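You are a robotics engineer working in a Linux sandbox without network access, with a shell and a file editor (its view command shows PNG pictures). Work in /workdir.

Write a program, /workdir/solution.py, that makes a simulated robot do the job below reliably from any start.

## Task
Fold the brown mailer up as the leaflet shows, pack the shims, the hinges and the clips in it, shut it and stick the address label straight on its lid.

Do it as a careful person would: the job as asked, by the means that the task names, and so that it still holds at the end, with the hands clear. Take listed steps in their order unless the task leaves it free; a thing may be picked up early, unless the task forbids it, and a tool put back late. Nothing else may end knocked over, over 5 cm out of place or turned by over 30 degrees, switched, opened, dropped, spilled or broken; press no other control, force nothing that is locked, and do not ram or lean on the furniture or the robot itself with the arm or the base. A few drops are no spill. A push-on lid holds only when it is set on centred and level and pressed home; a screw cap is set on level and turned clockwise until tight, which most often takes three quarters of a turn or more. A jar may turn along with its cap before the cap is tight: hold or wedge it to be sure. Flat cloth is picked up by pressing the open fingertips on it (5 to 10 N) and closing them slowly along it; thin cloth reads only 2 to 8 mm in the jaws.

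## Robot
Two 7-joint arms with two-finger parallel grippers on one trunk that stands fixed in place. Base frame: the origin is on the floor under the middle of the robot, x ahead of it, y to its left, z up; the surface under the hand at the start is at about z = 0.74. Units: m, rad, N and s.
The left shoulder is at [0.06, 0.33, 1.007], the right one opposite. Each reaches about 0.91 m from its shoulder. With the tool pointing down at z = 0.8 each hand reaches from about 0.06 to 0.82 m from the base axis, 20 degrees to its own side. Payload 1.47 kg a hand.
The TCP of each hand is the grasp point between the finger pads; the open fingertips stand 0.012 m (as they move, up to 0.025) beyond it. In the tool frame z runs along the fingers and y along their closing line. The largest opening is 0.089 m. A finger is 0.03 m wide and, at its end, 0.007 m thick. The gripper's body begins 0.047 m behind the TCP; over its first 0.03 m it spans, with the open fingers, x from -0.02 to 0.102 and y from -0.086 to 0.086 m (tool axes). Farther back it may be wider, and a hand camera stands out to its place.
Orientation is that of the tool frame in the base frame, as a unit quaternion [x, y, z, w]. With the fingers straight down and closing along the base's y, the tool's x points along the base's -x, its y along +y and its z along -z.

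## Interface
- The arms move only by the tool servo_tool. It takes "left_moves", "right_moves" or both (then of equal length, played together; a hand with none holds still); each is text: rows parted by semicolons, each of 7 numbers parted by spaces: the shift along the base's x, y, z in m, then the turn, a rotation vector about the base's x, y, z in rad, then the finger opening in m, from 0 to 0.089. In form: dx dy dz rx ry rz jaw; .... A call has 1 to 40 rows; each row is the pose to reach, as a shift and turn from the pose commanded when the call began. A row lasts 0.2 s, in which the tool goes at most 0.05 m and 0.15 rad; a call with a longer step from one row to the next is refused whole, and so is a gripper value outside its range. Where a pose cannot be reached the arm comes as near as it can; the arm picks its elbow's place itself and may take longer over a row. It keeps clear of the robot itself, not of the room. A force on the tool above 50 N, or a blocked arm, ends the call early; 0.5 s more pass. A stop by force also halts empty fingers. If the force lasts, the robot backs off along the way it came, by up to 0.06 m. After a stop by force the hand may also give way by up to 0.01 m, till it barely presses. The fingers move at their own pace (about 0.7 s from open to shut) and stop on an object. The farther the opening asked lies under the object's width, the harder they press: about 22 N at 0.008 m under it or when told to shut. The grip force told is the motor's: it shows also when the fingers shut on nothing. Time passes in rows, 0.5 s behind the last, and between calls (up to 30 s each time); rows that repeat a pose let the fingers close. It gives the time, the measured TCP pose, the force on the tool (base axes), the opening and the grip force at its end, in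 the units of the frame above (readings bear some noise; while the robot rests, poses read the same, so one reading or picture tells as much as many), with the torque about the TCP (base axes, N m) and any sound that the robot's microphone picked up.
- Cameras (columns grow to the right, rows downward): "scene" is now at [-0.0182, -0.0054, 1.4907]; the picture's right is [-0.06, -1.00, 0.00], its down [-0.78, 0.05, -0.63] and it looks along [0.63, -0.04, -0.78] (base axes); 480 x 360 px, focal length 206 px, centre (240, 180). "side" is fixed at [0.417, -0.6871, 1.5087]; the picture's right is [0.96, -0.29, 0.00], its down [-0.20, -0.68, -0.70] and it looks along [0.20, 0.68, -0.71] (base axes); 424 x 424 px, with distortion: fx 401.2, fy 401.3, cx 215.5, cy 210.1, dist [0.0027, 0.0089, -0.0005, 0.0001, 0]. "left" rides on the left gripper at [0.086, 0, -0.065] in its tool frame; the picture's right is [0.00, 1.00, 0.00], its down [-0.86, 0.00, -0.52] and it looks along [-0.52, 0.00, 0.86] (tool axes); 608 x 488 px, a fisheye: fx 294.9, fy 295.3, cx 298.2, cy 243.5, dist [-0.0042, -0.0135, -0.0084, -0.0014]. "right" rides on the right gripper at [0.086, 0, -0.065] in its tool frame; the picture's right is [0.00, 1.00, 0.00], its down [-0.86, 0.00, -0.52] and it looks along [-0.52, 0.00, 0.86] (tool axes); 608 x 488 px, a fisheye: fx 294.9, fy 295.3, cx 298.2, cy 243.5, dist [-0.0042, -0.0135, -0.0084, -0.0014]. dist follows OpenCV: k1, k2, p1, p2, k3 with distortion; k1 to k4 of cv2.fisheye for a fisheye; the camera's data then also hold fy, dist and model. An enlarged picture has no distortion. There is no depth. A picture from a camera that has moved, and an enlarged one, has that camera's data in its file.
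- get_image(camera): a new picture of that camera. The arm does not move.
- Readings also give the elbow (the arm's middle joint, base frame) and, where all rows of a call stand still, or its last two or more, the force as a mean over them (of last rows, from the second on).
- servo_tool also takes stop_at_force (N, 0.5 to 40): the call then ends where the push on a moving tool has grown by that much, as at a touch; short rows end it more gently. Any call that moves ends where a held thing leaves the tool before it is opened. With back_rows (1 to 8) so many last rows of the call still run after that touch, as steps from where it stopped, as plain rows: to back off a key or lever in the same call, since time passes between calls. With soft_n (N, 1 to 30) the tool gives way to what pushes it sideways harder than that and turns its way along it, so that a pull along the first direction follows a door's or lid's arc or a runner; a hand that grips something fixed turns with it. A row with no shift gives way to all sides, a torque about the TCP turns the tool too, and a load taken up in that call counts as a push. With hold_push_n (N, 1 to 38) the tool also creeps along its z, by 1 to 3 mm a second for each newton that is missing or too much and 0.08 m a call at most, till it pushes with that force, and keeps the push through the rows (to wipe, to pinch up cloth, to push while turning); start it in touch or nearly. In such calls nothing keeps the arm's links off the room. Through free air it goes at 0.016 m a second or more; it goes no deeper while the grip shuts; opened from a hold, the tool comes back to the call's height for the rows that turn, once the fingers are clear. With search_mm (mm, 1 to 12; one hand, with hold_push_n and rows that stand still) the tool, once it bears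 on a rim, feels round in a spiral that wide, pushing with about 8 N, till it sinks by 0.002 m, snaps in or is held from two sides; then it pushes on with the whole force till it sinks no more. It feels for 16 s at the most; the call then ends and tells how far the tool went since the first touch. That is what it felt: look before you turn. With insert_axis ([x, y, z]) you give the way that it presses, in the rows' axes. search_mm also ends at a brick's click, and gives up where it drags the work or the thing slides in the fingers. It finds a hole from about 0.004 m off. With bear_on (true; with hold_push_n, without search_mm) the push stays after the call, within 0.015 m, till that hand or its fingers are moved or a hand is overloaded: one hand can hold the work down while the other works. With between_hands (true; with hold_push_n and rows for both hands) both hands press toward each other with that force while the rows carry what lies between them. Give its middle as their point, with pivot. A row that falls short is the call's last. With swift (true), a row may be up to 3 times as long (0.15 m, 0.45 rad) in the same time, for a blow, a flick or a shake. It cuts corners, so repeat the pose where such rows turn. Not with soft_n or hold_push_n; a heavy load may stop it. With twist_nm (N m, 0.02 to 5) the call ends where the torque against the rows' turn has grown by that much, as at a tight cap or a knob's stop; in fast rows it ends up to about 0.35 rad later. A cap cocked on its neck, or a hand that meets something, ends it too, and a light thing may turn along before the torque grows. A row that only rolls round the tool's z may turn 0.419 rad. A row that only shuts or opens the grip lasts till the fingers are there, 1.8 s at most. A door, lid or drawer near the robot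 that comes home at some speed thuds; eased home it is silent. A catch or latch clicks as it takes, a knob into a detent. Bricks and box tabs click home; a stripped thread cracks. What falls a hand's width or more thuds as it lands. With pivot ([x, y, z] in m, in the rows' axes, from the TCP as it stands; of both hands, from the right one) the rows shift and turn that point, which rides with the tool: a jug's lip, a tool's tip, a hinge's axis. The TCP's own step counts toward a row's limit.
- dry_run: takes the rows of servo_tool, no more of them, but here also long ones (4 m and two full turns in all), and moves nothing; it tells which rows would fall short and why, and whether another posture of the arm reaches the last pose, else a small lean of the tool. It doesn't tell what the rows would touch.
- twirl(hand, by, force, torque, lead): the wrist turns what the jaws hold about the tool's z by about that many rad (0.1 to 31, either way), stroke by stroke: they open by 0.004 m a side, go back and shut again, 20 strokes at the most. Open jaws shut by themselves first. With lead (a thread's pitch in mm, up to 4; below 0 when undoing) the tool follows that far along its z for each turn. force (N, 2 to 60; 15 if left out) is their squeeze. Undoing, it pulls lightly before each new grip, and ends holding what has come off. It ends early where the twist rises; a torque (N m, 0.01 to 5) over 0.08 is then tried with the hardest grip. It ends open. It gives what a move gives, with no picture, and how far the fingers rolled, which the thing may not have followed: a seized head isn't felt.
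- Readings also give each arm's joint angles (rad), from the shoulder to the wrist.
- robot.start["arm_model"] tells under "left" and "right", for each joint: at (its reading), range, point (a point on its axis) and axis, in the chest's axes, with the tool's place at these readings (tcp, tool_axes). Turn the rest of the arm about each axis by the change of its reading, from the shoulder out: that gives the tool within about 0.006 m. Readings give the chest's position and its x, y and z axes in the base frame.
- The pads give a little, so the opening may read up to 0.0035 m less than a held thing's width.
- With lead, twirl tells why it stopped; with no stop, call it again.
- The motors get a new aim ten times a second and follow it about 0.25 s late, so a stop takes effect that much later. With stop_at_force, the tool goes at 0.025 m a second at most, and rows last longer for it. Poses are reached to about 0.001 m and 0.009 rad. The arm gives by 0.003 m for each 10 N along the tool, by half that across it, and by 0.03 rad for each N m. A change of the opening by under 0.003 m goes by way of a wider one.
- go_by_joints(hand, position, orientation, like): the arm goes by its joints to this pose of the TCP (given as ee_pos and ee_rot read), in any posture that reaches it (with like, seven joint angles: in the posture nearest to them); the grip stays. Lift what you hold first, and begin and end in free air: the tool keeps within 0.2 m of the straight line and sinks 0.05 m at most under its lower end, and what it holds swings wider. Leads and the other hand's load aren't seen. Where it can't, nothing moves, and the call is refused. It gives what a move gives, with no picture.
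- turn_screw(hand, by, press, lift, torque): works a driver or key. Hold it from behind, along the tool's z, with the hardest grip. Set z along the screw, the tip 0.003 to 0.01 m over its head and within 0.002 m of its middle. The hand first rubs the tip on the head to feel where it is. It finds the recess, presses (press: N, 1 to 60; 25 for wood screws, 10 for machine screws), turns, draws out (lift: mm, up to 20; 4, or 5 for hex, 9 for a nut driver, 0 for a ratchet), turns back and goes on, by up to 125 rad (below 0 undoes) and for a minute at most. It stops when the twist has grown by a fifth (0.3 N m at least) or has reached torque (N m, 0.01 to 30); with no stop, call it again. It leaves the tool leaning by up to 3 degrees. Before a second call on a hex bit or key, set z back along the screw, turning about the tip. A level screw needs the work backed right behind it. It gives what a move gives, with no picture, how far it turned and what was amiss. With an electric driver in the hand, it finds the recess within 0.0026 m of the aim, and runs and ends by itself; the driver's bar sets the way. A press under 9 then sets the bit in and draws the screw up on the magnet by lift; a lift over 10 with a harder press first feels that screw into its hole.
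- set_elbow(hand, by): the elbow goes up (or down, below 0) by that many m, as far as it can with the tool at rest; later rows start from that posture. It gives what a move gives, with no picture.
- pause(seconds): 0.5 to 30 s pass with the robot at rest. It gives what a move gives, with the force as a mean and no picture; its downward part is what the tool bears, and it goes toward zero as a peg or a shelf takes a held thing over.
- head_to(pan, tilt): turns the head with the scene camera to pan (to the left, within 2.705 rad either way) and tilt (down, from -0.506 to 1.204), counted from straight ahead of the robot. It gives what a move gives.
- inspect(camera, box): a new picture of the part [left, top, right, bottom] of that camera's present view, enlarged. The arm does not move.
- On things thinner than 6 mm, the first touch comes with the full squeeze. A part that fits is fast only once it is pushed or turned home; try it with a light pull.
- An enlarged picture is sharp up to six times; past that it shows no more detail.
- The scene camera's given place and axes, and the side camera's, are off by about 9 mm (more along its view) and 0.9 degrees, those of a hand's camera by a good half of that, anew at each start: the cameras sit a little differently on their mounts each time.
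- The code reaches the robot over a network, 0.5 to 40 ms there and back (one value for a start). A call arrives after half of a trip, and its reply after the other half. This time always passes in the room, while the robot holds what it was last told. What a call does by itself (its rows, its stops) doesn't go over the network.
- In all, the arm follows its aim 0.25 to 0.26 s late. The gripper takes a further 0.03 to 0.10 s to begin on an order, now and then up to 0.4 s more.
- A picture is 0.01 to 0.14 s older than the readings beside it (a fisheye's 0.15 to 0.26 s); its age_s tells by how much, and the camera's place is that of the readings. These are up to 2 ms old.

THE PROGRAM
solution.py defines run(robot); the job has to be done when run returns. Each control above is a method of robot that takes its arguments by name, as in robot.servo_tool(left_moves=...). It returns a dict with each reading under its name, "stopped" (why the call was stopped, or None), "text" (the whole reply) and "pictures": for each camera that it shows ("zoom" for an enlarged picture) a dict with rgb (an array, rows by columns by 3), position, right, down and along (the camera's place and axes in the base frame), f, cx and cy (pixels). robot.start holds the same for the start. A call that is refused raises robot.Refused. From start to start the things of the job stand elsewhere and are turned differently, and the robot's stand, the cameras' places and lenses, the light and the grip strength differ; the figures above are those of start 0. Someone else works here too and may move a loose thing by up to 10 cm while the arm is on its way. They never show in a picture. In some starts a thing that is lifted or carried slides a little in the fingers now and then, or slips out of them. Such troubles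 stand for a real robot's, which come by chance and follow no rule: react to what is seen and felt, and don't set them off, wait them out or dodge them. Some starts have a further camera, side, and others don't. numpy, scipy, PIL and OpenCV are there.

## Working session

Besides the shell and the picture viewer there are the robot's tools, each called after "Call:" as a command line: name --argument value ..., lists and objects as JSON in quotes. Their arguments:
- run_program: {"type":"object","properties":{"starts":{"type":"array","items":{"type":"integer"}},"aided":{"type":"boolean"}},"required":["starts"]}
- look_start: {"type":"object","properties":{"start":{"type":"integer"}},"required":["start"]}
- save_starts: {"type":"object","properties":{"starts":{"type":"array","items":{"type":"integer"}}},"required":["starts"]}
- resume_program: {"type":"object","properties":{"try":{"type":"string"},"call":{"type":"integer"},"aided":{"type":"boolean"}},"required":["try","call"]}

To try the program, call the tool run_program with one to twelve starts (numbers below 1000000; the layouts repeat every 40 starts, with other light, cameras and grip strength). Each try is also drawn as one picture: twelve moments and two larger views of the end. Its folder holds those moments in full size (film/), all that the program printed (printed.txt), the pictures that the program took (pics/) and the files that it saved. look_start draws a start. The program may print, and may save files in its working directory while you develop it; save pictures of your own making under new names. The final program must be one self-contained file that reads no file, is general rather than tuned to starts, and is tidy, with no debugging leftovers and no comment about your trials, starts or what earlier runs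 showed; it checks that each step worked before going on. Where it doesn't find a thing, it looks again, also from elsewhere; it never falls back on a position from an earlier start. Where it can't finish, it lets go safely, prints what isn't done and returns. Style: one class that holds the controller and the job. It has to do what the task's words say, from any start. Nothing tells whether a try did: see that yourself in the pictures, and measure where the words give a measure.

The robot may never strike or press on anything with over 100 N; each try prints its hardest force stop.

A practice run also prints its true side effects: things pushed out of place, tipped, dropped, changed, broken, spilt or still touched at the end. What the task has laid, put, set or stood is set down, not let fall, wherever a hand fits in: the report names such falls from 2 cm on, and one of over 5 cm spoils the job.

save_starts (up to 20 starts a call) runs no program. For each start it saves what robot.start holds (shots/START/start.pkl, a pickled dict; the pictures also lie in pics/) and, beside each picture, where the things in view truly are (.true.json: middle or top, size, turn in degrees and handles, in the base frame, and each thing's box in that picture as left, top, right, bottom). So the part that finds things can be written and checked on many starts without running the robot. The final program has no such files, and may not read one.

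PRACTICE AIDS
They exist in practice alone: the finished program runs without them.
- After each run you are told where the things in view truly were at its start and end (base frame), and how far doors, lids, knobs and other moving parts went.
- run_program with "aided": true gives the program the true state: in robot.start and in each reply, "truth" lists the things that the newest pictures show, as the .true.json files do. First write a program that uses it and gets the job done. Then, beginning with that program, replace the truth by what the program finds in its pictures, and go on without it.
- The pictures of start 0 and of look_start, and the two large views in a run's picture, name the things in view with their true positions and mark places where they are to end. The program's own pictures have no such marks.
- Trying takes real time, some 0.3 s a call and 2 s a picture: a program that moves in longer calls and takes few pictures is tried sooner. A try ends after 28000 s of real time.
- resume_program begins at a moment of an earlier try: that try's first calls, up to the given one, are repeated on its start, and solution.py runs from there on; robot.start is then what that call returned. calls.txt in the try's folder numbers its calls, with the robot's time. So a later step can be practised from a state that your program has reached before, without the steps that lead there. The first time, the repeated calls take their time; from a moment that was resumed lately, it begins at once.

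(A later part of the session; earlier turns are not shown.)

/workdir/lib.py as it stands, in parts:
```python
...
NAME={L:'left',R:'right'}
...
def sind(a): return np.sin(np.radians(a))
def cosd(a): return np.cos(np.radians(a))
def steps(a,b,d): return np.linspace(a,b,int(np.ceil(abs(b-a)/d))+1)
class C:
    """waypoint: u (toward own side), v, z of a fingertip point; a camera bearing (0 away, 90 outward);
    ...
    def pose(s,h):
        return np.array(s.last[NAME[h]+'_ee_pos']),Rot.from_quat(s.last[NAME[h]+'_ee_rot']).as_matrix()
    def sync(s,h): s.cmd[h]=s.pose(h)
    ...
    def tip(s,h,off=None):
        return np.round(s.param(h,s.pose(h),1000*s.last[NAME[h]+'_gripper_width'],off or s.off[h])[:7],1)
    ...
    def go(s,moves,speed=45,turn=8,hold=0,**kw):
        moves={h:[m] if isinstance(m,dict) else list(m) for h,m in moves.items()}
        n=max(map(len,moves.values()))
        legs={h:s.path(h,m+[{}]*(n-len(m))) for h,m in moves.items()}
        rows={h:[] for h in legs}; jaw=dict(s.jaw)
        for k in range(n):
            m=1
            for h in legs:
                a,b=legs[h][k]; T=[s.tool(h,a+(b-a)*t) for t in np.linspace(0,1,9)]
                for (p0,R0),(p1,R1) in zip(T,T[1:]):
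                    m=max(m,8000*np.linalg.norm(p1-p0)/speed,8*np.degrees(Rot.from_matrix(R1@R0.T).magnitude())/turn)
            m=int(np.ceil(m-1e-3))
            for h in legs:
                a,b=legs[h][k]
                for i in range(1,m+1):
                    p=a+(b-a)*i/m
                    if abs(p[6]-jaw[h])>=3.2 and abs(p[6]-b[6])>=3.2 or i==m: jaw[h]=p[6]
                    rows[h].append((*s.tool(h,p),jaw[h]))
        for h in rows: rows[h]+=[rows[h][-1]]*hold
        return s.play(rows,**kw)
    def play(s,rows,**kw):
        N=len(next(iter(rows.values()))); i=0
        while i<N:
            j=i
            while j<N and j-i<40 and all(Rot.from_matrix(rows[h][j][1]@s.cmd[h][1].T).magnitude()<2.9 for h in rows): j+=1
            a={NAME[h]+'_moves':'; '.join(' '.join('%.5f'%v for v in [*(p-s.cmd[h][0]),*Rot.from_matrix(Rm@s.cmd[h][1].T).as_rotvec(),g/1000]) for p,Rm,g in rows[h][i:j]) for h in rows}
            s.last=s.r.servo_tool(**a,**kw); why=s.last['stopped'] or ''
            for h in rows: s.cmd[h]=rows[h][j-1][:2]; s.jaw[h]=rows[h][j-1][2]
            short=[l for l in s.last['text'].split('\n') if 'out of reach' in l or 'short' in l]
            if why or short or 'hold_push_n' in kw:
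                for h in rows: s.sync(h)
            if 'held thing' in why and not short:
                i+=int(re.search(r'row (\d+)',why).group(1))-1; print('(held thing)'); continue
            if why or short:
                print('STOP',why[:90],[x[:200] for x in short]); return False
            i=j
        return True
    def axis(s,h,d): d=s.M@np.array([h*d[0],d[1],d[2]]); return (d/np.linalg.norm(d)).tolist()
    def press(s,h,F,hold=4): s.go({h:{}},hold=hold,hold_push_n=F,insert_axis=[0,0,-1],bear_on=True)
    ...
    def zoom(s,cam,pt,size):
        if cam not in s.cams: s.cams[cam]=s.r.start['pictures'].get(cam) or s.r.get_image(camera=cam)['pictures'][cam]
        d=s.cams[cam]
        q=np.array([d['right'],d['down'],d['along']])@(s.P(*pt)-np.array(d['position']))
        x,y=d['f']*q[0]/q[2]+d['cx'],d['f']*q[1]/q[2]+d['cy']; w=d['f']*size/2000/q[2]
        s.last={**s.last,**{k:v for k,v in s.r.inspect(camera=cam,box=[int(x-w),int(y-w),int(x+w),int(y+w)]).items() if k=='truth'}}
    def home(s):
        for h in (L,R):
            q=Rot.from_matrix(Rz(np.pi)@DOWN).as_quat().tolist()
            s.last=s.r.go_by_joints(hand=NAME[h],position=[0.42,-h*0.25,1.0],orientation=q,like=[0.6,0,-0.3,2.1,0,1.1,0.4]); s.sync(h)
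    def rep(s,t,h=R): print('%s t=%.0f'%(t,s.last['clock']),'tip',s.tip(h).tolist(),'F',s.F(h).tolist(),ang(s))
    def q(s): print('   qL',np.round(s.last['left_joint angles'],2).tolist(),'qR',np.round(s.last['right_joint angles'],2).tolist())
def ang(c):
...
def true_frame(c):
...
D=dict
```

Call:
resume_program --try "016_start0" --call 6 --aided true

```text
start 0: the program ran to its end; ended at 44 s after 24 calls; force stops 1, the hardest at 50 N; side effects: parcel is still touched; picture: runs/017_start0/film.png
truly, at the start (base frame, m): brown mailer middle [0.518, -0.03, 0.741], turned -86.0 degrees; shims middle [0.638, 0.327, 0.748], turned 102.0 degrees; brown mailer inside top [0.522, -0.029, 0.743], turned -86.0 degrees; hinges middle [0.754, 0.154, 0.748], turned -61.0 degrees; clips middle [0.505, 0.257, 0.748], turned -161.0 degrees; address label middle [0.646, -0.402, 0.815], turned -117.0 degrees; brown mailer left inner wall middle [0.501, 0.182, 0.741], turned to 0.0 degrees (shut 90.0, open 0.0); brown mailer left wall top middle [0.504, 0.144, 0.741], turned to 0.0 degrees (shut 90.0, open 0.0); brown mailer left outer wall middle [0.507, 0.104, 0.741], turned to -0.0 degrees (shut 90.0, open 0.0); brown mailer left front ear middle [0.419, 0.083, 0.741], turned to -0.0 degrees (shut 90.0, open 0.0); brown mailer right front ear middle [0.437, -0.156, 0.741], turned to -0.0 degrees (shut 90.0, open 0.0); brown mailer left back ear middle [0.598, 0.096, 0.741], turned to 0.0 degrees (shut 90.0, open 0.0); brown mailer right outer wall middle [0.528, -0.164, 0.741], turned to -0.0 degrees (shut 90.0, open 0.0); brown mailer right wall top middle [0.531, -0.203, 0.741], turned to 0.0 degrees (shut 90.0, open 0.0); brown mailer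 front wall middle [0.427, -0.037, 0.741], turned to 0.0 degrees (shut 90.0, open 0.0); brown mailer right inner wall middle [0.534, -0.242, 0.741], turned to 0.0 degrees (shut 90.0, open 0.0)
truly, at the end (base frame, m): brown mailer middle [0.485, -0.031, 0.741], turned -85.0 degrees; shims middle [0.638, 0.327, 0.748], turned 102.0 degrees; brown mailer inside top [0.489, -0.031, 0.743], turned -85.0 degrees; hinges middle [0.754, 0.154, 0.748], turned -61.0 degrees; clips middle [0.505, 0.257, 0.748], turned -161.0 degrees; address label middle [0.646, -0.402, 0.815], turned -117.0 degrees; brown mailer right front ear middle [0.405, -0.158, 0.742], turned to 0.4 degrees (shut 90.0, open 0.0); brown mailer right wall top middle [0.499, -0.204, 0.742], turned to 1.0 degrees (shut 90.0, open 0.0); brown mailer right outer wall middle [0.496, -0.165, 0.741], turned to 0.0 degrees (shut 90.0, open 0.0); brown mailer front wall middle [0.394, -0.038, 0.742], turned to 0.1 degrees (shut 90.0, open 0.0); brown mailer right inner wall middle [0.502, -0.243, 0.743], turned to 1.1 degrees (shut 90.0, open 0.0); brown mailer back wall middle [0.577, -0.024, 0.742], turned to -0.0 degrees (shut 90.0, open 0.0); brown mailer left outer wall middle [0.474, 0.103, 0.742], turned to 0.0 degrees (shut 90.0, open 0.0); brown mailer left front ear middle [0.386, 0.081, 0.742], turned to 0.0 degrees (shut 90.0, open 0.0); brown mailer right back ear middle [0.585, -0.143, 0.742], turned to 0.0 degrees (shut 90.0, open 0.0); brown mailer left back ear middle [0.565, 0.095, 0.742], turned to 0.0 degrees (shut 90.0, open 0.0)
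truly, parts that move: brown mailer left inner wall turns from 90 (shut) to 0 (open) degrees: 0 at the start, 0 to 0 on the way, 0 at the end; brown mailer left wall top turns from 90 (shut) to 0 (open) degrees: 0 at the start, 0 to 0 on the way, -0 at the end; brown mailer left outer wall turns from 90 (shut) to 0 (open) degrees: -0 at the start, -0 to 0.4 on the way, 0 at the end; brown mailer left front ear turns from 90 (shut) to 0 (open) degrees: -0 at the start, -0 to -0 on the way, 0 at the end; brown mailer right front ear turns from 90 (shut) to 0 (open) degrees: -0 at the start, -0 to 6 on the way, 0.4 at the end; brown mailer left back ear turns from 90 (shut) to 0 (open) degrees: 0 at the start, 0 to 0 on the way, 0 at the end; brown mailer right outer wall turns from 90 (shut) to 0 (open) degrees: -0 at the start, -0 to 3.1 on the way, 0 at the end; brown mailer right wall top turns from 90 (shut) to 0 (open) degrees: 0 at the start, 0 to 1.8 on the way, 1 at the end
wing side (d3.9 z0.1 Fn-1.3 Fz2.9) (d-1.1 z0.1 Fn5.9 Fz0.2) (d-1.1 z0.4 Fn5.5 Fz-0.4) (d-1.3 z4.1 Fn4.8 Fz0.4) (d-1.8 z13.4 Fn3.9 Fz-0.3) base(-0,-1,1 y-0 t0) Rliwi=2 B=3 li=2
STOP stopped in row 15 (right hand): the force on the tool passed its limit at 50 N (the readin []
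wing outer (d0.7 z0.1 Fn-1.6 Fz2.9) (d-6.6 z0.1 Fn3.5 Fz1.1) (d-8.3 z0.9 Fn3.5 Fz-0.2) (d-9.3 z4.1 Fn2.9 Fz-0.7) (d-10.4 z13.4 Fn3.7 Fz-0.7) base(-2,-10,2 y-0 t0) Rliwi=2 B=3 li=2
inner side (d2.4 z0.2 Fn0.3 Fz0.9) (d-1.9 z0.4 Fn3.4 Fz-0.0) (d-1.8 z1.7 Fn4.3 Fz-0.3) (d-2.0 z4.7 Fn3.9 Fz-0.4) (d-2.7 z12.7 Fn1.3 Fz0.9) base(-4,-9,1 y-0 t0) Rin=2 Rto=2 Rou=3
ear side (d1.7 z0.2 Fn-0.9 Fz1.7) (d-2.6 z0.2 Fn5.3 Fz4.4) (d-3.9 z0.3 Fn4.4 Fz1.0) (d-4.3 z3.2 Fn3.4 Fz0.8) (d-5.2 z5.7 Fn4.9 Fz-0.4) base(-5,-9,1 y-0 t0) RFE=6
```

```bash
cd /workdir
cat > steps.py <<'EOF'
def hold(c,h,F=20,**k):
    c.go({h:[D(z=max(c.tip(h)[2],k.pop('over',30))),D(**k),D(z=9)]}); c.go({h:D(z=4)},speed=3); c.press(h,F,3)
def peel(c,h,e,n,r,to,push,over=30,late=None):
    """e edge point, n outward normal of the edge, r: vector from the crease to the edge"""
    e,n,r=map(np.array,(e,n,r)); a=np.degrees(np.arctan2(n[0],n[1])); a=a-360 if a>150 else a
    c.go({h:[D(z=max(over,c.tip(h)[2])),D(u=e[0]+5*n[0],v=e[1]+5*n[1],z=over,a=a,lu=0,lv=0,w=0,ox=-15,oy=0),D(z=5)]})
    c.go({h:D(z=-0.7)},speed=2,hold=1)
    ax=c.axis(h,[-n[0],-n[1],0])
    c.go({h:D(z=-0.7)},hold=6,hold_push_n=push,insert_axis=ax); c.rep('push',h)
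    l=np.linalg.norm(r); T=np.r_[0,np.degrees(np.cumsum([2,3,4,5,6,7,8,9,10,10,12,12,14,14,14,14,14,14])/l)]; T=np.r_[T[T<to-1],to]
    W=[D(du=r[0]*(cosd(b)-cosd(a)),dv=r[1]*(cosd(b)-cosd(a)),dz=l*(sind(b)-sind(a))) for a,b in zip(T,T[1:])]
    k=int((T[1:]<=25).sum())
    c.go({h:W[:k]},hold_push_n=push,insert_axis=ax); c.rep('peel',h)
    if W[k:]: c.go({h:W[k:]}); c.rep('peel2',h)
EOF
cat > build.sh <<'EOF'
#!/bin/bash
cat lib.py steps.py $1 > solution.py
EOF
cat > e1.py <<'EOF'
def run(robot):
    c=C(robot); true_frame(c)
    c.home()
    c.go({L:D(u=0,v=10,z=40,a=90,w=50),R:D(u=170,v=160,z=120,a=20,w=0)})
    hold(c,L,12)
    c.go({L:D(dv=-45)},speed=4,hold_push_n=8,insert_axis=[0,0,-1]); c.rep('drag',L)
    true_frame(c); hold(c,L,22,u=-20,v=10,lu=-12,over=12); c.rep('held',L)
    peel(c,R,(135,211.6),(0.334,0.942),(0,156),66,6); c.zoom('side',(60,100,100),400)
    t=c.tip(R); r=np.hypot(t[2],t[1]-55.5)
    c.go({R:[D(v=55.5+r*cosd(a),z=r*sind(a)) for a in steps(55,22,12)]+[D(dv=10),D(u=220)]}); c.rep('rel')
    c.go({R:[D(u=220,v=50,z=100,a=-60),D(u=150,v=-130,z=60,a=-150)]})
    peel(c,R,(45,-127.3),(0,-1),(0,-72),66,10); c.zoom('side',(30,-60,40),400)
    t=c.tip(R); r=np.hypot(t[2],t[1]+55.5)
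    c.go({R:[D(v=-55.5-r*cosd(a),z=r*sind(a)) for a in steps(50,18,15)]}); c.rep('rel'); c.q()
    hold(c,L,25,u=180,v=0,a=90,w=75,lu=-12,over=30); c.rep('held',L); c.zoom('scene',(0,0,40),500)
EOF
./build.sh e1.py
```

```text
(no output)
```

Call:
run_program --starts '[0]' --aided true

```text
start 0: the program ran to its end; ended at 57 s after 31 calls; force stops 0; side effects: parcel left inner is still touched; picture: runs/018_start0/film.png
truly, at the start (base frame, m): brown mailer middle [0.518, -0.03, 0.741], turned -86.0 degrees; shims middle [0.638, 0.327, 0.748], turned 102.0 degrees; brown mailer inside top [0.522, -0.029, 0.743], turned -86.0 degrees; hinges middle [0.754, 0.154, 0.748], turned -61.0 degrees; clips middle [0.505, 0.257, 0.748], turned -161.0 degrees; address label middle [0.646, -0.402, 0.815], turned -117.0 degrees; brown mailer left inner wall middle [0.501, 0.182, 0.741], turned to 0.0 degrees (shut 90.0, open 0.0); brown mailer left wall top middle [0.504, 0.144, 0.741], turned to 0.0 degrees (shut 90.0, open 0.0); brown mailer left outer wall middle [0.507, 0.104, 0.741], turned to -0.0 degrees (shut 90.0, open 0.0); brown mailer left front ear middle [0.419, 0.083, 0.741], turned to -0.0 degrees (shut 90.0, open 0.0); brown mailer right front ear middle [0.437, -0.156, 0.741], turned to -0.0 degrees (shut 90.0, open 0.0); brown mailer left back ear middle [0.598, 0.096, 0.741], turned to 0.0 degrees (shut 90.0, open 0.0); brown mailer right outer wall middle [0.528, -0.164, 0.741], turned to -0.0 degrees (shut 90.0, open 0.0); brown mailer right wall top middle [0.531, -0.203, 0.741], turned to 0.0 degrees (shut 90.0, open 0.0); brown mailer front wall middle [0.427, -0.037, 0.741], turned to 0.0 degrees (shut 90.0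, open 0.0); brown mailer right inner wall middle [0.534, -0.242, 0.741], turned to 0.0 degrees (shut 90.0, open 0.0)
truly, at the end (base frame, m): brown mailer middle [0.504, -0.034, 0.742], turned -84.0 degrees; shims middle [0.638, 0.327, 0.748], turned 102.0 degrees; brown mailer inside top [0.508, -0.034, 0.743], turned -84.0 degrees; hinges middle [0.754, 0.154, 0.748], turned -61.0 degrees; clips middle [0.505, 0.257, 0.748], turned -161.0 degrees; address label middle [0.646, -0.402, 0.815], turned -117.0 degrees; brown mailer left wall top middle [0.486, 0.139, 0.741], turned to -0.7 degrees (shut 90.0, open 0.0); brown mailer left inner wall middle [0.482, 0.177, 0.741], turned to 0.9 degrees (shut 90.0, open 0.0); brown mailer left outer wall middle [0.49, 0.1, 0.742], turned to -0.2 degrees (shut 90.0, open 0.0); brown mailer front wall middle [0.414, -0.043, 0.743], turned to 2.1 degrees (shut 90.0, open 0.0); brown mailer right front ear middle [0.427, -0.162, 0.743], turned to 0.0 degrees (shut 90.0, open 0.0); brown mailer left front ear middle [0.402, 0.076, 0.743], turned to 0.0 degrees (shut 90.0, open 0.0); brown mailer left back ear middle [0.582, 0.094, 0.742], turned to 0.3 degrees (shut 90.0, open 0.0); brown mailer right outer wall middle [0.518, -0.168, 0.742], turned to 0.1 degrees (shut 90.0, open 0.0); brown mailer right wall top middle [0.522, -0.207, 0.742], turned to -0.0 degrees (shut 90.0, open 0.0); brown mailer left lid wing middle [0.673, 0.098, 0.742], turned to 0.0 degrees (shut 90.0, open 0.0)
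truly, parts that move: brown mailer left inner wall turns from 90 (shut) to 0 (open) degrees: 0 at the start, 0 to 0.9 on the way, 0.9 at the end; brown mailer left wall top turns from 90 (shut) to 0 (open) degrees: 0 at the start, -0.7 to 0 on the way, -0.7 at the end; brown mailer left outer wall turns from 90 (shut) to 0 (open) degrees: -0 at the start, -0.2 to 0.2 on the way, -0.2 at the end; brown mailer left front ear turns from 90 (shut) to 0 (open) degrees: -0 at the start, -0 to -0 on the way, 0 at the end; brown mailer right front ear turns from 90 (shut) to 0 (open) degrees: -0 at the start, -0 to -0 on the way, 0 at the end; brown mailer left back ear turns from 90 (shut) to 0 (open) degrees: 0 at the start, 0 to 0.3 on the way, 0.3 at the end; brown mailer right outer wall turns from 90 (shut) to 0 (open) degrees: -0 at the start, -0 to 0.1 on the way, 0.1 at the end; brown mailer right wall top turns from 90 (shut) to 0 (open) degrees: 0 at the start, 0 to 0 on the way, -0 at the end
(held thing)
drag t=19 tip [0.2, -30.9, 2.6, 90.2, -0.2, 1.0, 50.8] F [0.1, 2.5, 7.1] base(2,-20,1 y1 t0)
held t=22 tip [-20.8, 7.4, 5.7, 89.5, -11.6, 0.2, 52.7] F [5.7, -4.2, 19.5] base(1,-1,1 y-0 t0)
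push t=28 tip [135.8, 211.0, 0.1, 19.4, 0.2, 0.5, 0.0] F [0.9, 3.6, 0.5] base(1,-1,1 y-0 t0)
peel t=30 tip [135.3, 197.6, 60.2, 19.3, 0.1, 0.1, 0.0] F [0.6, -0.7, -0.4] base(1,-0,1 y-0 t0)
peel2 t=33 tip [134.9, 118.7, 142.4, 19.3, 0.0, 0.2, 0.0] F [0.0, -0.7, 0.2] base(1,-0,1 y-0 t0)
rel t=35 tip [219.1, 210.0, 58.6, 19.3, 0.0, 0.2, 0.0] F [-0.3, 0.1, 0.4] base(1,-0,1 y-0 t0)
push t=47 tip [45.2, -123.0, -0.4, -180.0, 0.1, -0.7, 0.0] F [0.9, -5.8, 1.7] base(3,4,1 y-0 t0)
peel t=48 tip [46.1, -115.9, 23.4, -180.0, 0.2, -0.9, 0.0] F [1.1, -8.1, -1.4] base(3,7,1 y1 t0) F=18
peel2 t=50 tip [44.6, -72.1, 66.1, -179.8, -0.2, 0.1, 0.0] F [0.8, 1.5, -0.7] base(3,8,1 y1 t0) F=2
rel t=52 tip [44.6, -114.8, 25.1, -179.8, -0.2, 0.1, 0.0] F [0.5, -0.2, 1.0] base(3,8,1 y1 t0) F=2
   qL [0.51, 0.6, 0.18, 1.9, 0.08, 0.49, 2.23] qR [0.21, 0.1, 0.44, 2.52, -0.08, 0.52, -2.51]
held t=56 tip [180.6, -0.5, 5.1, 89.8, -12.0, 0.1, 80.5] F [0.3, -6.4, 26.2] base(2,6,2 y1 t0) F=2
```

```bash
cd /workdir; cat > e1.py <<'EOF'
def run(robot):
    c=C(robot); true_frame(c)
    def F(h): return c.F(h).tolist()
    # friction of the fingertip on the table
    c.go({R:[D(u=200,v=130,z=20,a=20,w=0),D(z=4)]}); c.go({R:D(z=0)},speed=2); c.press(R,15,3)
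    for sp,d in ((0.4,4),(2,10),(10,40)):
        c.go({R:D(dv=d)},speed=sp,hold_push_n=15,insert_axis=[0,0,-1]); print('table',sp,F(R),c.tip(R)[:3])
    c.go({R:D(z=20)})
    # fingertip on the held card
    hold(c,L,35,u=0,v=0,a=90,w=70,over=12)
    c.go({R:[D(u=150,v=-30,z=20,a=90),D(z=6)]}); c.go({R:D(z=3)},speed=2); c.press(R,8,3)
    for sp,d in ((0.4,4),(2,10),(10,30)):
        c.go({R:D(du=d)},speed=sp,hold_push_n=8,insert_axis=[0,0,-1]); print('card',sp,F(R),c.tip(R)[:3],ang(c))
    c.go({R:D(z=20)})
    # push on the edge
    true_frame(c)
    c.go({R:[D(u=250,v=0,z=20,a=90,ox=-15),D(z=5)]}); c.go({R:D(z=-0.7)},speed=2,hold=1)
    c.press(L,20,3)
    for f in (4,4,8,8,12,12):
        c.go({R:D(z=-0.7)},hold=6,hold_push_n=f,insert_axis=c.axis(R,[-1,0,0])); print('push',f,F(R),c.tip(R)[:3],'L',F(L),c.tip(L)[:3],ang(c))
EOF
./build.sh e1.py; cat runs/018_start0/calls.txt | head -8
```

```text
1 4.2 s go_by_joints
2 7.9 s go_by_joints
3 11.5 s servo_tool
4 12.8 s servo_tool
5 13.7 s servo_tool
6 15.0 s servo_tool
7 16.3 s servo_tool
8 18.6 s servo_tool
```

Call:
resume_program --try "018_start0" --call 3 --aided true

```text
start 0: the program ran to its end; ended at 54 s after 26 calls; force stops 0; side effects: parcel is still touched; parcel right inner is still touched; picture: runs/019_start0/film.png
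truly, at the start (base frame, m): brown mailer middle [0.518, -0.03, 0.741], turned -86.0 degrees; shims middle [0.638, 0.327, 0.748], turned 102.0 degrees; brown mailer inside top [0.522, -0.029, 0.743], turned -86.0 degrees; hinges middle [0.754, 0.154, 0.748], turned -61.0 degrees; clips middle [0.505, 0.257, 0.748], turned -161.0 degrees; address label middle [0.646, -0.402, 0.815], turned -117.0 degrees; brown mailer left inner wall middle [0.501, 0.182, 0.741], turned to 0.0 degrees (shut 90.0, open 0.0); brown mailer left wall top middle [0.504, 0.144, 0.741], turned to 0.0 degrees (shut 90.0, open 0.0); brown mailer left outer wall middle [0.507, 0.104, 0.741], turned to -0.0 degrees (shut 90.0, open 0.0); brown mailer left front ear middle [0.419, 0.083, 0.741], turned to -0.0 degrees (shut 90.0, open 0.0); brown mailer right front ear middle [0.437, -0.156, 0.741], turned to -0.0 degrees (shut 90.0, open 0.0); brown mailer left back ear middle [0.598, 0.096, 0.741], turned to 0.0 degrees (shut 90.0, open 0.0); brown mailer right outer wall middle [0.528, -0.164, 0.741], turned to -0.0 degrees (shut 90.0, open 0.0); brown mailer right wall top middle [0.531, -0.203, 0.741], turned to 0.0 degrees (shut 90.0, open 0.0); brown mailer front wall middle [0.427, -0.037, 0.741], turned to 0.0 degrees (shut 90.0, open 0.0); brown mailer right inner wall middle [0.534, -0.242, 0.741], turned to 0.0 degrees (shut 90.0, open 0.0)
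truly, at the end (base frame, m): brown mailer middle [0.52, -0.032, 0.741], turned -86.0 degrees; shims middle [0.638, 0.327, 0.748], turned 102.0 degrees; brown mailer inside top [0.524, -0.032, 0.743], turned -86.0 degrees; hinges middle [0.754, 0.154, 0.748], turned -61.0 degrees; clips middle [0.505, 0.257, 0.748], turned -161.0 degrees; address label middle [0.646, -0.402, 0.815], turned -117.0 degrees; brown mailer right inner wall middle [0.536, -0.244, 0.742], turned to 0.3 degrees (shut 90.0, open 0.0); brown mailer right wall top middle [0.533, -0.205, 0.742], turned to -0.3 degrees (shut 90.0, open 0.0); brown mailer back wall middle [0.612, -0.025, 0.741], turned to 0.0 degrees (shut 90.0, open 0.0); brown mailer front wall middle [0.429, -0.039, 0.742], turned to 0.1 degrees (shut 90.0, open 0.0); brown mailer right outer wall middle [0.53, -0.166, 0.742], turned to 0.0 degrees (shut 90.0, open 0.0); brown mailer left outer wall middle [0.51, 0.102, 0.742], turned to 0.0 degrees (shut 90.0, open 0.0); brown mailer right back ear middle [0.619, -0.144, 0.742], turned to 0.0 degrees (shut 90.0, open 0.0); brown mailer right front ear middle [0.44, -0.158, 0.742], turned to 0.0 degrees (shut 90.0, open 0.0); brown mailer left back ear middle [0.601, 0.094, 0.742], turned to 0.0 degrees (shut 90.0, open 0.0); brown mailer left front ear middle [0.421, 0.08, 0.742], turned to 0.0 degrees (shut 90.0, open 0.0)
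truly, parts that move: brown mailer left inner wall turns from 90 (shut) to 0 (open) degrees: 0 at the start, 0 to 0 on the way, 0 at the end; brown mailer left wall top turns from 90 (shut) to 0 (open) degrees: 0 at the start, 0 to 0 on the way, 0 at the end; brown mailer left outer wall turns from 90 (shut) to 0 (open) degrees: -0 at the start, -0 to -0 on the way, 0 at the end; brown mailer left front ear turns from 90 (shut) to 0 (open) degrees: -0 at the start, -0 to -0 on the way, 0 at the end; brown mailer right front ear turns from 90 (shut) to 0 (open) degrees: -0 at the start, -0 to -0 on the way, 0 at the end; brown mailer left back ear turns from 90 (shut) to 0 (open) degrees: 0 at the start, 0 to 0 on the way, 0 at the end; brown mailer right outer wall turns from 90 (shut) to 0 (open) degrees: -0 at the start, -0 to 0.2 on the way, 0 at the end; brown mailer right wall top turns from 90 (shut) to 0 (open) degrees: 0 at the start, -0.3 to 1.3 on the way, -0.3 at the end
table 0.4 [1.5, -7.8, 14.0] [199.9 132.4   0.2]
table 2 [0.8, -8.8, 15.1] [199.7 142.4   0. ]
table 10 [1.0, -8.0, 13.8] [199.4 182.1   0. ]
card 0.4 [-4.4, -1.8, 8.3] [151.2 -28.6   2.7] base(2,2,1 y0 t0)
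card 2 [-3.4, 0.1, 7.7] [159.8 -27.9   2.8] base(2,2,1 y0 t0)
card 10 [-4.2, 0.6, 7.4] [190.9 -27.8   2.9] base(2,2,1 y0 t0)
push 4 [3.2, -6.3, 15.4] [254.6  -1.5   0. ] L [2.3, -2.9, 19.6] [-0.6  0.6  2.8] base(0,-0,1 y-0 t0)
push 4 [4.0, -6.2, 15.5] [254.5  -1.5   0. ] L [2.5, -2.8, 19.6] [-0.6  0.6  2.8] base(0,-0,1 y-0 t0)
push 8 [7.4, -6.2, 16.9] [254.   -0.9  -0. ] L [2.2, -2.7, 19.6] [-0.6  0.6  2.8] base(0,-0,1 y-0 t0)
push 8 [7.6, -7.5, 19.3] [254.   -0.9  -0. ] L [2.3, -2.7, 19.4] [-0.7  0.6  2.8] base(0,-0,1 y-0 t0)
push 12 [9.4, -3.9, 17.2] [2.488e+02 1.400e+00 1.000e-01] L [2.6, -2.9, 19.6] [-0.7  0.6  2.8] base(0,-0,1 y-0 t0)
push 12 [11.2, -3.2, 18.6] [ 2.471e+02  1.800e+00 -1.000e-01] L [2.3, -2.8, 19.6] [-0.7  0.6  2.8] base(0,-0,1 y-0 t0)
```

```bash
cd /workdir
python3 - <<'EOF'
s=open('lib.py').read()
s=s.replace("""            if why or short or 'hold_push_n' in kw:
                for h in rows: s.sync(h)
""","""            for h in rows:
                f=np.array(s.last[NAME[h]+'_ft_force']); p,Rm=s.pose(h)
                if why or short or (np.linalg.norm(f)<1.8 and j==N and 'hold_push_n' not in kw): s.sync(h)
                elif 'hold_push_n' in kw: s.cmd[h]=(p-0.00015*(f+Rm[:,2]*(Rm[:,2]@f)),s.cmd[h][1])
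""")
s=s.replace("print('STOP',why[:90],[x[:200] for x in short]); return False","""
                if 'stop_at_force' not in kw or short: print('STOP',why[:90],[x[:200] for x in short])
                return False""".lstrip('\n').lstrip())
open('lib.py','w').write(s)
EOF
cat > steps.py <<'EOF'
def hold(c,h,F=20,over=30,**k):
    z=3+15*sind(abs(k.get('lu',0)))
    c.go({h:[D(z=max(c.tip(h)[2],over)),D(**k,ox=0,oy=0),D(z=z+3)]}); c.go({h:D(z=z-1)},speed=2); c.press(h,F,3)
def peel(c,h,e,n,r,to,push,over=30):
    """e edge point, n outward normal of the edge, r: vector from the crease to the edge"""
    e,n,r=map(np.array,(e,n,r)); a=np.degrees(np.arctan2(n[0],n[1])); a=a-360 if a>150 else a
    c.go({h:[D(z=max(over,c.tip(h)[2])),D(u=e[0]+4*n[0],v=e[1]+4*n[1],z=over,a=a,lu=0,lv=0,w=0,ox=-15,oy=0),D(z=3)]})
    c.go({h:D(z=-0.5)},speed=1.8); c.rep('down',h)
    ax=c.axis(h,[-n[0],-n[1],0])
    c.go({h:D(du=-9*n[0],dv=-9*n[1],z=-0.5)},speed=1,stop_at_force=3); c.rep('touch',h)
    c.go({h:D(z=-0.3)},hold=3,hold_push_n=push,insert_axis=ax); c.rep('push',h)
    l=np.linalg.norm(r); T=np.r_[0,np.degrees(np.cumsum([2,3,4,5,6,7,8,9,10,10,12,12,14,14,14,14,14,14])/l)]; T=np.r_[T[T<to-1],to]
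    W=[D(du=r[0]*(cosd(b)-cosd(a)),dv=r[1]*(cosd(b)-cosd(a)),dz=l*(sind(b)-sind(a))) for a,b in zip(T,T[1:])]
    for k in range(0,len(W),4): c.go({h:W[k:k+4]},hold_push_n=push,insert_axis=ax); c.rep('peel %.0f'%T[min(k+4,len(W))],h)
EOF
cat > e1.py <<'EOF'
def run(robot):
    c=C(robot); true_frame(c)
    c.go({L:D(u=0,v=10,z=40,a=90,w=50),R:D(u=170,v=160,z=120,a=20,w=0)})
    hold(c,L,25,u=-10,v=10,over=12); c.rep('held',L); true_frame(c)
    peel(c,R,(135,211.6),(0.334,0.942),(0,156),45,6)
    c.go({R:[D(dv=60),D(u=220)]}); c.rep('rel')
    c.go({R:[D(u=220,v=50,z=100,a=-60),D(u=150,v=-130,z=60,a=-150)]})
    peel(c,R,(45,-127.3),(0,-1),(0,-72),55,10)
    c.go({R:D(dv=-40)}); c.rep('rel'); c.q()
EOF
./build.sh e1.py
```

```text
(no output)
```

Call:
resume_program --try "018_start0" --call 2 --aided true

```text
start 0: the program ran to its end; ended at 44 s after 23 calls; force stops 1, the hardest at 50 N; side effects: parcel is still touched; picture: runs/020_start0/film.png
truly, at the start (base frame, m): brown mailer middle [0.518, -0.03, 0.741], turned -86.0 degrees; shims middle [0.638, 0.327, 0.748], turned 102.0 degrees; brown mailer inside top [0.522, -0.029, 0.743], turned -86.0 degrees; hinges middle [0.754, 0.154, 0.748], turned -61.0 degrees; clips middle [0.505, 0.257, 0.748], turned -161.0 degrees; address label middle [0.646, -0.402, 0.815], turned -117.0 degrees; brown mailer left inner wall middle [0.501, 0.182, 0.741], turned to 0.0 degrees (shut 90.0, open 0.0); brown mailer left wall top middle [0.504, 0.144, 0.741], turned to 0.0 degrees (shut 90.0, open 0.0); brown mailer left outer wall middle [0.507, 0.104, 0.741], turned to -0.0 degrees (shut 90.0, open 0.0); brown mailer left front ear middle [0.419, 0.083, 0.741], turned to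 -0.0 degrees (shut 90.0, open 0.0); brown mailer right front ear middle [0.437, -0.156, 0.741], turned to -0.0 degrees (shut 90.0, open 0.0); brown mailer left back ear middle [0.598, 0.096, 0.741], turned to 0.0 degrees (shut 90.0, open 0.0); brown mailer right outer wall middle [0.528, -0.164, 0.741], turned to -0.0 degrees (shut 90.0, open 0.0); brown mailer right wall top middle [0.531, -0.203, 0.741], turned to 0.0 degrees (shut 90.0, open 0.0); brown mailer front wall middle [0.427, -0.037, 0.741], turned to 0.0 degrees (shut 90.0, open 0.0); brown mailer right inner wall middle [0.534, -0.242, 0.741], turned to 0.0 degrees (shut 90.0, open 0.0)
truly, at the end (base frame, m): brown mailer middle [0.527, -0.031, 0.741], turned -84.0 degrees; shims middle [0.638, 0.327, 0.748], turned 102.0 degrees; brown mailer inside top [0.531, -0.03, 0.743], turned -84.0 degrees; hinges middle [0.754, 0.154, 0.748], turned -61.0 degrees; clips middle [0.505, 0.257, 0.748], turned -161.0 degrees; address label middle [0.646, -0.402, 0.815], turned -117.0 degrees; brown mailer back wall middle [0.618, -0.022, 0.742], turned to 0.2 degrees (shut 90.0, open 0.0); brown mailer front wall middle [0.436, -0.04, 0.742], turned to 0.9 degrees (shut 90.0, open 0.0); brown mailer right front ear middle [0.449, -0.159, 0.742], turned to 0.0 degrees (shut 90.0, open 0.0); brown mailer right outer wall middle [0.54, -0.165, 0.742], turned to 0.0 degrees (shut 90.0, open 0.0); brown mailer right back ear middle [0.628, -0.141, 0.742], turned to 0.0 degrees (shut 90.0, open 0.0); brown mailer left outer wall middle [0.514, 0.103, 0.742], turned to 0.0 degrees (shut 90.0, open 0.0); brown mailer left back ear middle [0.605, 0.097, 0.742], turned to 0.0 degrees (shut 90.0, open 0.0); brown mailer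 left front ear middle [0.425, 0.08, 0.742], turned to 0.0 degrees (shut 90.0, open 0.0); brown mailer right wall top middle [0.543, -0.204, 0.742], turned to -0.0 degrees (shut 90.0, open 0.0); brown mailer lid middle [0.707, -0.013, 0.742], turned to -0.4 degrees (shut 90.0, open 0.0)
truly, parts that move: brown mailer left inner wall turns from 90 (shut) to 0 (open) degrees: 0 at the start, 0 to 0 on the way, 0 at the end; brown mailer left wall top turns from 90 (shut) to 0 (open) degrees: 0 at the start, 0 to 0 on the way, 0 at the end; brown mailer left outer wall turns from 90 (shut) to 0 (open) degrees: -0 at the start, -0 to -0 on the way, 0 at the end; brown mailer left front ear turns from 90 (shut) to 0 (open) degrees: -0 at the start, -0 to -0 on the way, 0 at the end; brown mailer right front ear turns from 90 (shut) to 0 (open) degrees: -0 at the start, -0 to -0 on the way, 0 at the end; brown mailer left back ear turns from 90 (shut) to 0 (open) degrees: 0 at the start, 0 to 0 on the way, 0 at the end; brown mailer right outer wall turns from 90 (shut) to 0 (open) degrees: -0 at the start, -0 to 0.1 on the way, 0 at the end; brown mailer right wall top turns from 90 (shut) to 0 (open) degrees: 0 at the start, 0 to 0 on the way, -0 at the end
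held t=16 tip [-12.0, 13.4, 2.8, 90.0, -0.3, 0.1, 53.0] F [6.0, -4.0, 20.2] base(1,1,1 y-0 t0)
down t=20 tip [136.6, 215.3, 0.1, 19.3, -0.0, 0.0, 0.0] F [-0.1, 0.3, 3.0] base(0,1,1 y-0 t0)
touch t=21 tip [135.5, 213.2, 0.2, 19.2, -0.0, -0.1, 0.0] F [0.4, -1.6, 2.1] base(0,1,1 y-0 t0)
push t=22 tip [135.4, 212.1, 0.1, 19.3, 0.1, 0.4, 0.0] F [1.2, 5.8, 2.3] base(0,1,1 y-0 t0)
peel 5 t=23 tip [135.5, 211.2, 11.6, 19.3, 0.1, 0.3, 0.0] F [1.7, 6.1, -0.5] base(0,1,1 y-0 t0) Rliwi=2 B=3 li=2
peel 16 t=25 tip [135.9, 206.3, 39.5, 19.3, 0.0, 0.1, 0.0] F [0.9, 4.0, -1.2] base(0,1,1 y-0 t0) Rliwi=8 B=8 li=7
peel 32 t=26 tip [135.2, 187.2, 80.6, 19.3, -0.0, -0.1, 0.0] F [0.3, -0.7, -0.3] base(1,1,1 y-0 t0)
peel 45 t=27 tip [133.0, 158.3, 107.1, 19.3, -0.0, -0.1, 0.0] F [1.0, 0.7, -1.5] base(1,1,1 y-0 t0)
STOP  ['right hand out of reach, approached as far as the arm can: row 2 (row 2: the arm is stretched; short by 0.011 m and 0.0 rad)']
rel t=28 tip [131.6, 208.1, 108.5, 19.3, -0.1, 0.0, 0.0] F [-0.2, -0.5, 0.2] base(1,1,1 y-0 t0)
down t=37 tip [45.1, -130.9, 0.2, -179.9, 0.2, -0.0, 0.0] F [1.0, 0.0, 2.2] base(1,1,1 y-0 t0)
touch t=39 tip [44.9, -130.6, 0.2, -180.0, 0.2, -0.0, 0.0] F [0.6, -0.2, 2.8] base(1,1,1 y-0 t0)
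STOP stopped in row 3 (left hand): the force on the tool passed its limit at 50 N (the readings []
push t=40 tip [43.9, -126.7, -0.1, -179.9, 0.2, -0.1, 0.0] F [0.7, -5.1, 7.7] base(1,1,1 y-0 t0)
peel 11 t=41 tip [44.0, -113.3, 13.9, -180.0, 0.2, -0.0, 0.0] F [0.2, 0.1, -0.4] base(1,8,1 y2 t0)
peel 35 t=42 tip [44.4, -85.2, 41.1, -179.9, 0.2, -0.1, 0.0] F [0.5, -0.8, 1.0] base(1,8,1 y2 t0)
STOP  ["right hand out of reach, approached as far as the arm can: row 2 (row 2: the arm would meet the robot's body; short by 0.006 m and 0.0 rad)"]
peel 55 t=43 tip [44.4, -69.5, 51.8, -180.0, 0.2, -0.0, 0.0] F [0.0, 0.5, 0.3] base(1,8,1 y2 t0)
rel t=44 tip [44.6, -109.2, 50.9, -180.0, 0.2, 0.1, 0.0] F [0.2, -0.4, -0.1] base(1,8,1 y2 t0)
   qL [0.6, 0.69, 0.08, 1.67, -0.07, 0.78, 2.36] qR [0.13, 0.1, 0.49, 2.42, -0.09, 0.63, -2.53]
```

```bash
cd /workdir; cat runs/020_start0/calls.txt | tr '\n' ';'; cat > e1.py <<'EOF'
def run(robot):
    c=C(robot); true_frame(c); c.off[R]=(-15,0)
    def both(t): print(t,'R',c.tip(R)[:3],c.F(R),'L',c.tip(L)[:3],c.F(L),ang(c))
    both('start')
    for i in range(2):
        c.last=robot.pause(seconds=0.5); both('pause')
    c.zoom('scene',(0,-40,120),450); c.zoom('side',(0,-40,120),450)
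    c.go({R:D(z=-0.3)},hold=3,hold_push_n=10,insert_axis=c.axis(R,[0,1,0])); both('push'); print(c.last['text'][:900])
EOF
./build.sh e1.py
```

```text
1 4.2 s go_by_joints;2 7.9 s go_by_joints;3 11.6 s servo_tool;4 12.8 s servo_tool;5 13.7 s servo_tool;6 15.5 s servo_tool;7 17.8 s servo_tool;8 19.6 s servo_tool;9 20.8 s servo_tool;10 22.1 s servo_tool;11 23.4 s servo_tool;12 24.7 s servo_tool;13 26.1 s servo_tool;14 27.2 s servo_tool;15 28.2 s servo_tool;16 33.8 s servo_tool;17 34.5 s servo_tool;18 36.3 s servo_tool;19 37.4 s servo_tool;20 38.6 s servo_tool;21 39.6 s servo_tool;22 40.9 s servo_tool;23 42.2 s servo_tool;24 43.2 s servo_tool;25 43.9 s servo_tool;
```

Call:
resume_program --try "020_start0" --call 20 --aided true

```text
start 0: the program ran to its end; ended at 42 s after 7 calls; force stops 0; side effects: parcel is still touched; parcel front is still touched; picture: runs/021_start0/film.png
truly, at the start (base frame, m): brown mailer middle [0.518, -0.03, 0.741], turned -86.0 degrees; shims middle [0.638, 0.327, 0.748], turned 102.0 degrees; brown mailer inside top [0.522, -0.029, 0.743], turned -86.0 degrees; hinges middle [0.754, 0.154, 0.748], turned -61.0 degrees; clips middle [0.505, 0.257, 0.748], turned -161.0 degrees; address label middle [0.646, -0.402, 0.815], turned -117.0 degrees; brown mailer left inner wall middle [0.501, 0.182, 0.741], turned to 0.0 degrees (shut 90.0, open 0.0); brown mailer left wall top middle [0.504, 0.144, 0.741], turned to 0.0 degrees (shut 90.0, open 0.0); brown mailer left outer wall middle [0.507, 0.104, 0.741], turned to -0.0 degrees (shut 90.0, open 0.0); brown mailer left front ear middle [0.419, 0.083, 0.741], turned to -0.0 degrees (shut 90.0, open 0.0); brown mailer right front ear middle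 [0.437, -0.156, 0.741], turned to -0.0 degrees (shut 90.0, open 0.0); brown mailer left back ear middle [0.598, 0.096, 0.741], turned to 0.0 degrees (shut 90.0, open 0.0); brown mailer right outer wall middle [0.528, -0.164, 0.741], turned to -0.0 degrees (shut 90.0, open 0.0); brown mailer right wall top middle [0.531, -0.203, 0.741], turned to 0.0 degrees (shut 90.0, open 0.0); brown mailer front wall middle [0.427, -0.037, 0.741], turned to 0.0 degrees (shut 90.0, open 0.0); brown mailer right inner wall middle [0.534, -0.242, 0.741], turned to 0.0 degrees (shut 90.0, open 0.0)
truly, at the end (base frame, m): brown mailer middle [0.52, -0.032, 0.741], turned -86.0 degrees; shims middle [0.638, 0.327, 0.748], turned 102.0 degrees; brown mailer inside top [0.524, -0.032, 0.743], turned -86.0 degrees; hinges middle [0.754, 0.154, 0.748], turned -61.0 degrees; clips middle [0.505, 0.257, 0.748], turned -161.0 degrees; address label middle [0.646, -0.402, 0.815], turned -117.0 degrees; brown mailer front wall middle [0.429, -0.039, 0.742], turned to 0.0 degrees (shut 90.0, open 0.0); brown mailer back wall middle [0.611, -0.025, 0.742], turned to 0.5 degrees (shut 90.0, open 0.0); brown mailer right front ear middle [0.439, -0.158, 0.742], turned to 0.0 degrees (shut 90.0, open 0.0); brown mailer right outer wall middle [0.53, -0.166, 0.742], turned to 0.1 degrees (shut 90.0, open 0.0); brown mailer right back ear middle [0.619, -0.144, 0.742], turned to 0.0 degrees (shut 90.0, open 0.0); brown mailer left outer wall middle [0.51, 0.102, 0.741], turned to 0.0 degrees (shut 90.0, open 0.0); brown mailer left back ear middle [0.601, 0.094, 0.742], turned to 0.0 degrees (shut 90.0, open 0.0); brown mailer right wall top middle [0.533, -0.205, 0.742], turned to -0.0 degrees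 (shut 90.0, open 0.0); brown mailer left front ear middle [0.421, 0.081, 0.742], turned to 0.0 degrees (shut 90.0, open 0.0); brown mailer lid middle [0.701, -0.018, 0.742], turned to -0.9 degrees (shut 90.0, open 0.0)
truly, parts that move: brown mailer left inner wall turns from 90 (shut) to 0 (open) degrees: 0 at the start, 0 to 0 on the way, 0 at the end; brown mailer left wall top turns from 90 (shut) to 0 (open) degrees: 0 at the start, 0 to 0 on the way, 0 at the end; brown mailer left outer wall turns from 90 (shut) to 0 (open) degrees: -0 at the start, -0 to -0 on the way, 0 at the end; brown mailer left front ear turns from 90 (shut) to 0 (open) degrees: -0 at the start, -0 to -0 on the way, 0 at the end; brown mailer right front ear turns from 90 (shut) to 0 (open) degrees: -0 at the start, -0 to -0 on the way, 0 at the end; brown mailer left back ear turns from 90 (shut) to 0 (open) degrees: 0 at the start, 0 to 0 on the way, 0 at the end; brown mailer right outer wall turns from 90 (shut) to 0 (open) degrees: -0 at the start, -0 to 0.1 on the way, 0.1 at the end; brown mailer right wall top turns from 90 (shut) to 0 (open) degrees: 0 at the start, 0 to 0 on the way, -0 at the end
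start R [ 4.430e+01 -1.311e+02  1.000e-01] [ 0.7 -0.9  2.4] L [-10.6  11.1   2.6] [ 6.  -4.6 23.5] base(0,-0,1 y-0 t0)
pause R [ 4.430e+01 -1.311e+02  1.000e-01] [ 0.4 -0.9  2.2] L [-10.6  11.2   2.6] [ 5.7 -4.7 24.5] base(0,-0,1 y-0 t0)
pause R [ 4.430e+01 -1.311e+02  1.000e-01] [ 0.7 -0.9  2.5] L [-10.6  11.2   2.6] [ 5.7 -4.8 24.7] base(0,-0,1 y-0 t0)
push R [ 4.330e+01 -1.272e+02 -1.000e-01] [ 0.6 -7.6  8.4] L [-10.6  11.1   2.6] [ 5.5 -4.6 24.5] base(0,-0,1 y-0 t0)
clock: 42.0
left_ee_pos: [0.5317, -0.0416, 0.7649]
left_ee_rot: [0.679, 0.734, 0.001, 0.004]
left_ft_force: [-5.2, 5.1, 25.1]
left_mean force: [-4.96, 5.1, 24.47]
left_still pressing with: 25
left_moment: [0.2, 0.44, -0.1]
left_gripper_width: 0.0522
left_gripper_force: 6.8
left_joint angles: [0.6, 0.691, 0.079, 1.67, -0.072, 0.773, 2.36]
left_elbow: [0.2453, 0.1973, 1.198]
right_ee_pos: [0.3817, -0.0857, 0.7643]
right_ee_rot: [-0.043, 0.999, -0.003, -0.005]
right_ft_force: [-11.0, -2.4, 9.7]
right_mean force: [-7.58, -1.17, 8.4]
right_moment: [-0.02, 0.07, -0.03]
right_gripper_width: 0.0003
right_gripper_force: 16.4
right_joint angles: [0.18, 0.222, 0.445, 2.478, -0.202, 0.483, -2.431]
right_elbow: [0.1675, -0.2867, 1.2826]
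right joints allow a turn about the tool's z of: [6.283, -1.222]
chest position: [-0.0009, -0.0001, 1.0071]
chest axes: [[1.0, 0.0, 0.0009], [0.0, 1.0, -0.0001], [-0.
```

```bash
cd /workdir; cat > steps.py <<'EOF'
def hold(c,h,F=20,over=30,**k):
    z=3+15*sind(abs(k.get('lu',0)))
    c.go({h:[D(z=max(c.tip(h)[2],over)),D(**k,ox=0,oy=0),D(z=z+3)]}); c.go({h:D(z=z-1)},speed=2); c.press(h,F,3)
def under(c,h,e,n,sg,push,r,lean=20,over=30,w=28,lift=15,gap=5):
    """finger 1 lifts the edge at e (normal n), finger 2 (side sg) rolls in below it"""
    e,n=np.array(e,float),np.array(n,float); a=np.degrees(np.arctan2(n[0],n[1])); a=a-360 if a>150 else a
    t=sg*np.array([cosd(a),-sind(a)]); o=w/2+3.3
    c.go({h:[D(z=max(over,c.tip(h)[2])),D(u=e[0]+4*n[0],v=e[1]+4*n[1],z=over,a=a-sg*gap,lu=0,lv=0,w=w,ox=-15,oy=-sg*o),D(z=3)]})
    c.go({h:D(z=0)},speed=1.5); c.rep('down',h)
    ax=c.axis(h,[-n[0],-n[1],0])
    c.go({h:D(du=-9*n[0],dv=-9*n[1])},speed=1,stop_at_force=3.5); c.rep('touch',h)
    back=lambda z: r-np.sqrt(r*r-z*z)
    Z=[0,0,2,5,9,lift]; W=[D(dz=b-a_,du=-n[0]*(back(b)-back(a_)),dv=-n[1]*(back(b)-back(a_))) for a_,b in zip(Z,Z[1:])]
    roll=np.degrees(np.arcsin((lift-2.5)/(2*o+3))); l=-t*roll; l2=l-n*lean
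    c.go({h:[{}]+W},hold_push_n=push,insert_axis=ax); c.rep('lift',h)
    c.go({h:[D(lu=l[0],lv=l[1])]},hold_push_n=push,insert_axis=ax); c.rep('roll',h)
    c.go({h:[D(a=a+sg*3),D(lu=l2[0],lv=l2[1])]},hold_push_n=push,insert_axis=ax,turn=5); c.rep('yaw',h)
    return n
def swing(c,h,d,r,z0,to,bias):
    """raise the edge on an arc; d: unit direction from the crease to the edge"""
    t0=np.degrees(np.arcsin(z0/r)); T=steps(t0,to,6); W=[]
    for a,b in zip(T,T[1:]):
        ra,rb=[r-bias*min(1,(x-t0)/30) for x in (a,b)]
        W.append(D(du=d[0]*(rb*cosd(b)-ra*cosd(a)),dv=d[1]*(rb*cosd(b)-ra*cosd(a)),dz=rb*sind(b)-ra*sind(a)))
    for k in range(0,len(W),4): c.go({h:W[k:k+4]}); c.rep('swing %.0f'%T[min(k+4,len(W))],h)
EOF
cat > e1.py <<'EOF'
def run(robot):
    c=C(robot); true_frame(c)
    c.go({L:D(u=0,v=10,z=40,a=90,w=50),R:D(u=170,v=160,z=120,a=20,w=0)})
    hold(c,L,22,u=20,v=10,over=12); true_frame(c)
    under(c,R,(102,223.4),(0.334,0.942),1,5,165,lean=10); c.zoom('side',(120,210,20),200)
    swing(c,R,(0,1),160,15,66,8); c.zoom('side',(60,100,100),400)
    c.go({R:[D(dv=60,dz=-40),D(du=100)]}); c.rep('rel')
    c.go({R:[D(u=260,v=20,z=100,a=-60,lu=0,lv=0),D(u=150,v=-130,z=60,a=-150)]})
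    under(c,R,(35,-127.3),(0,-1),-1,9,72,lean=15); c.zoom('side',(50,-120,20),200)
    swing(c,R,(0,-1),72,15,66,5)
    c.go({R:D(dv=-50,dz=-20)}); c.rep('rel'); c.q()
EOF
./build.sh e1.py
```

```text
(no output)
```

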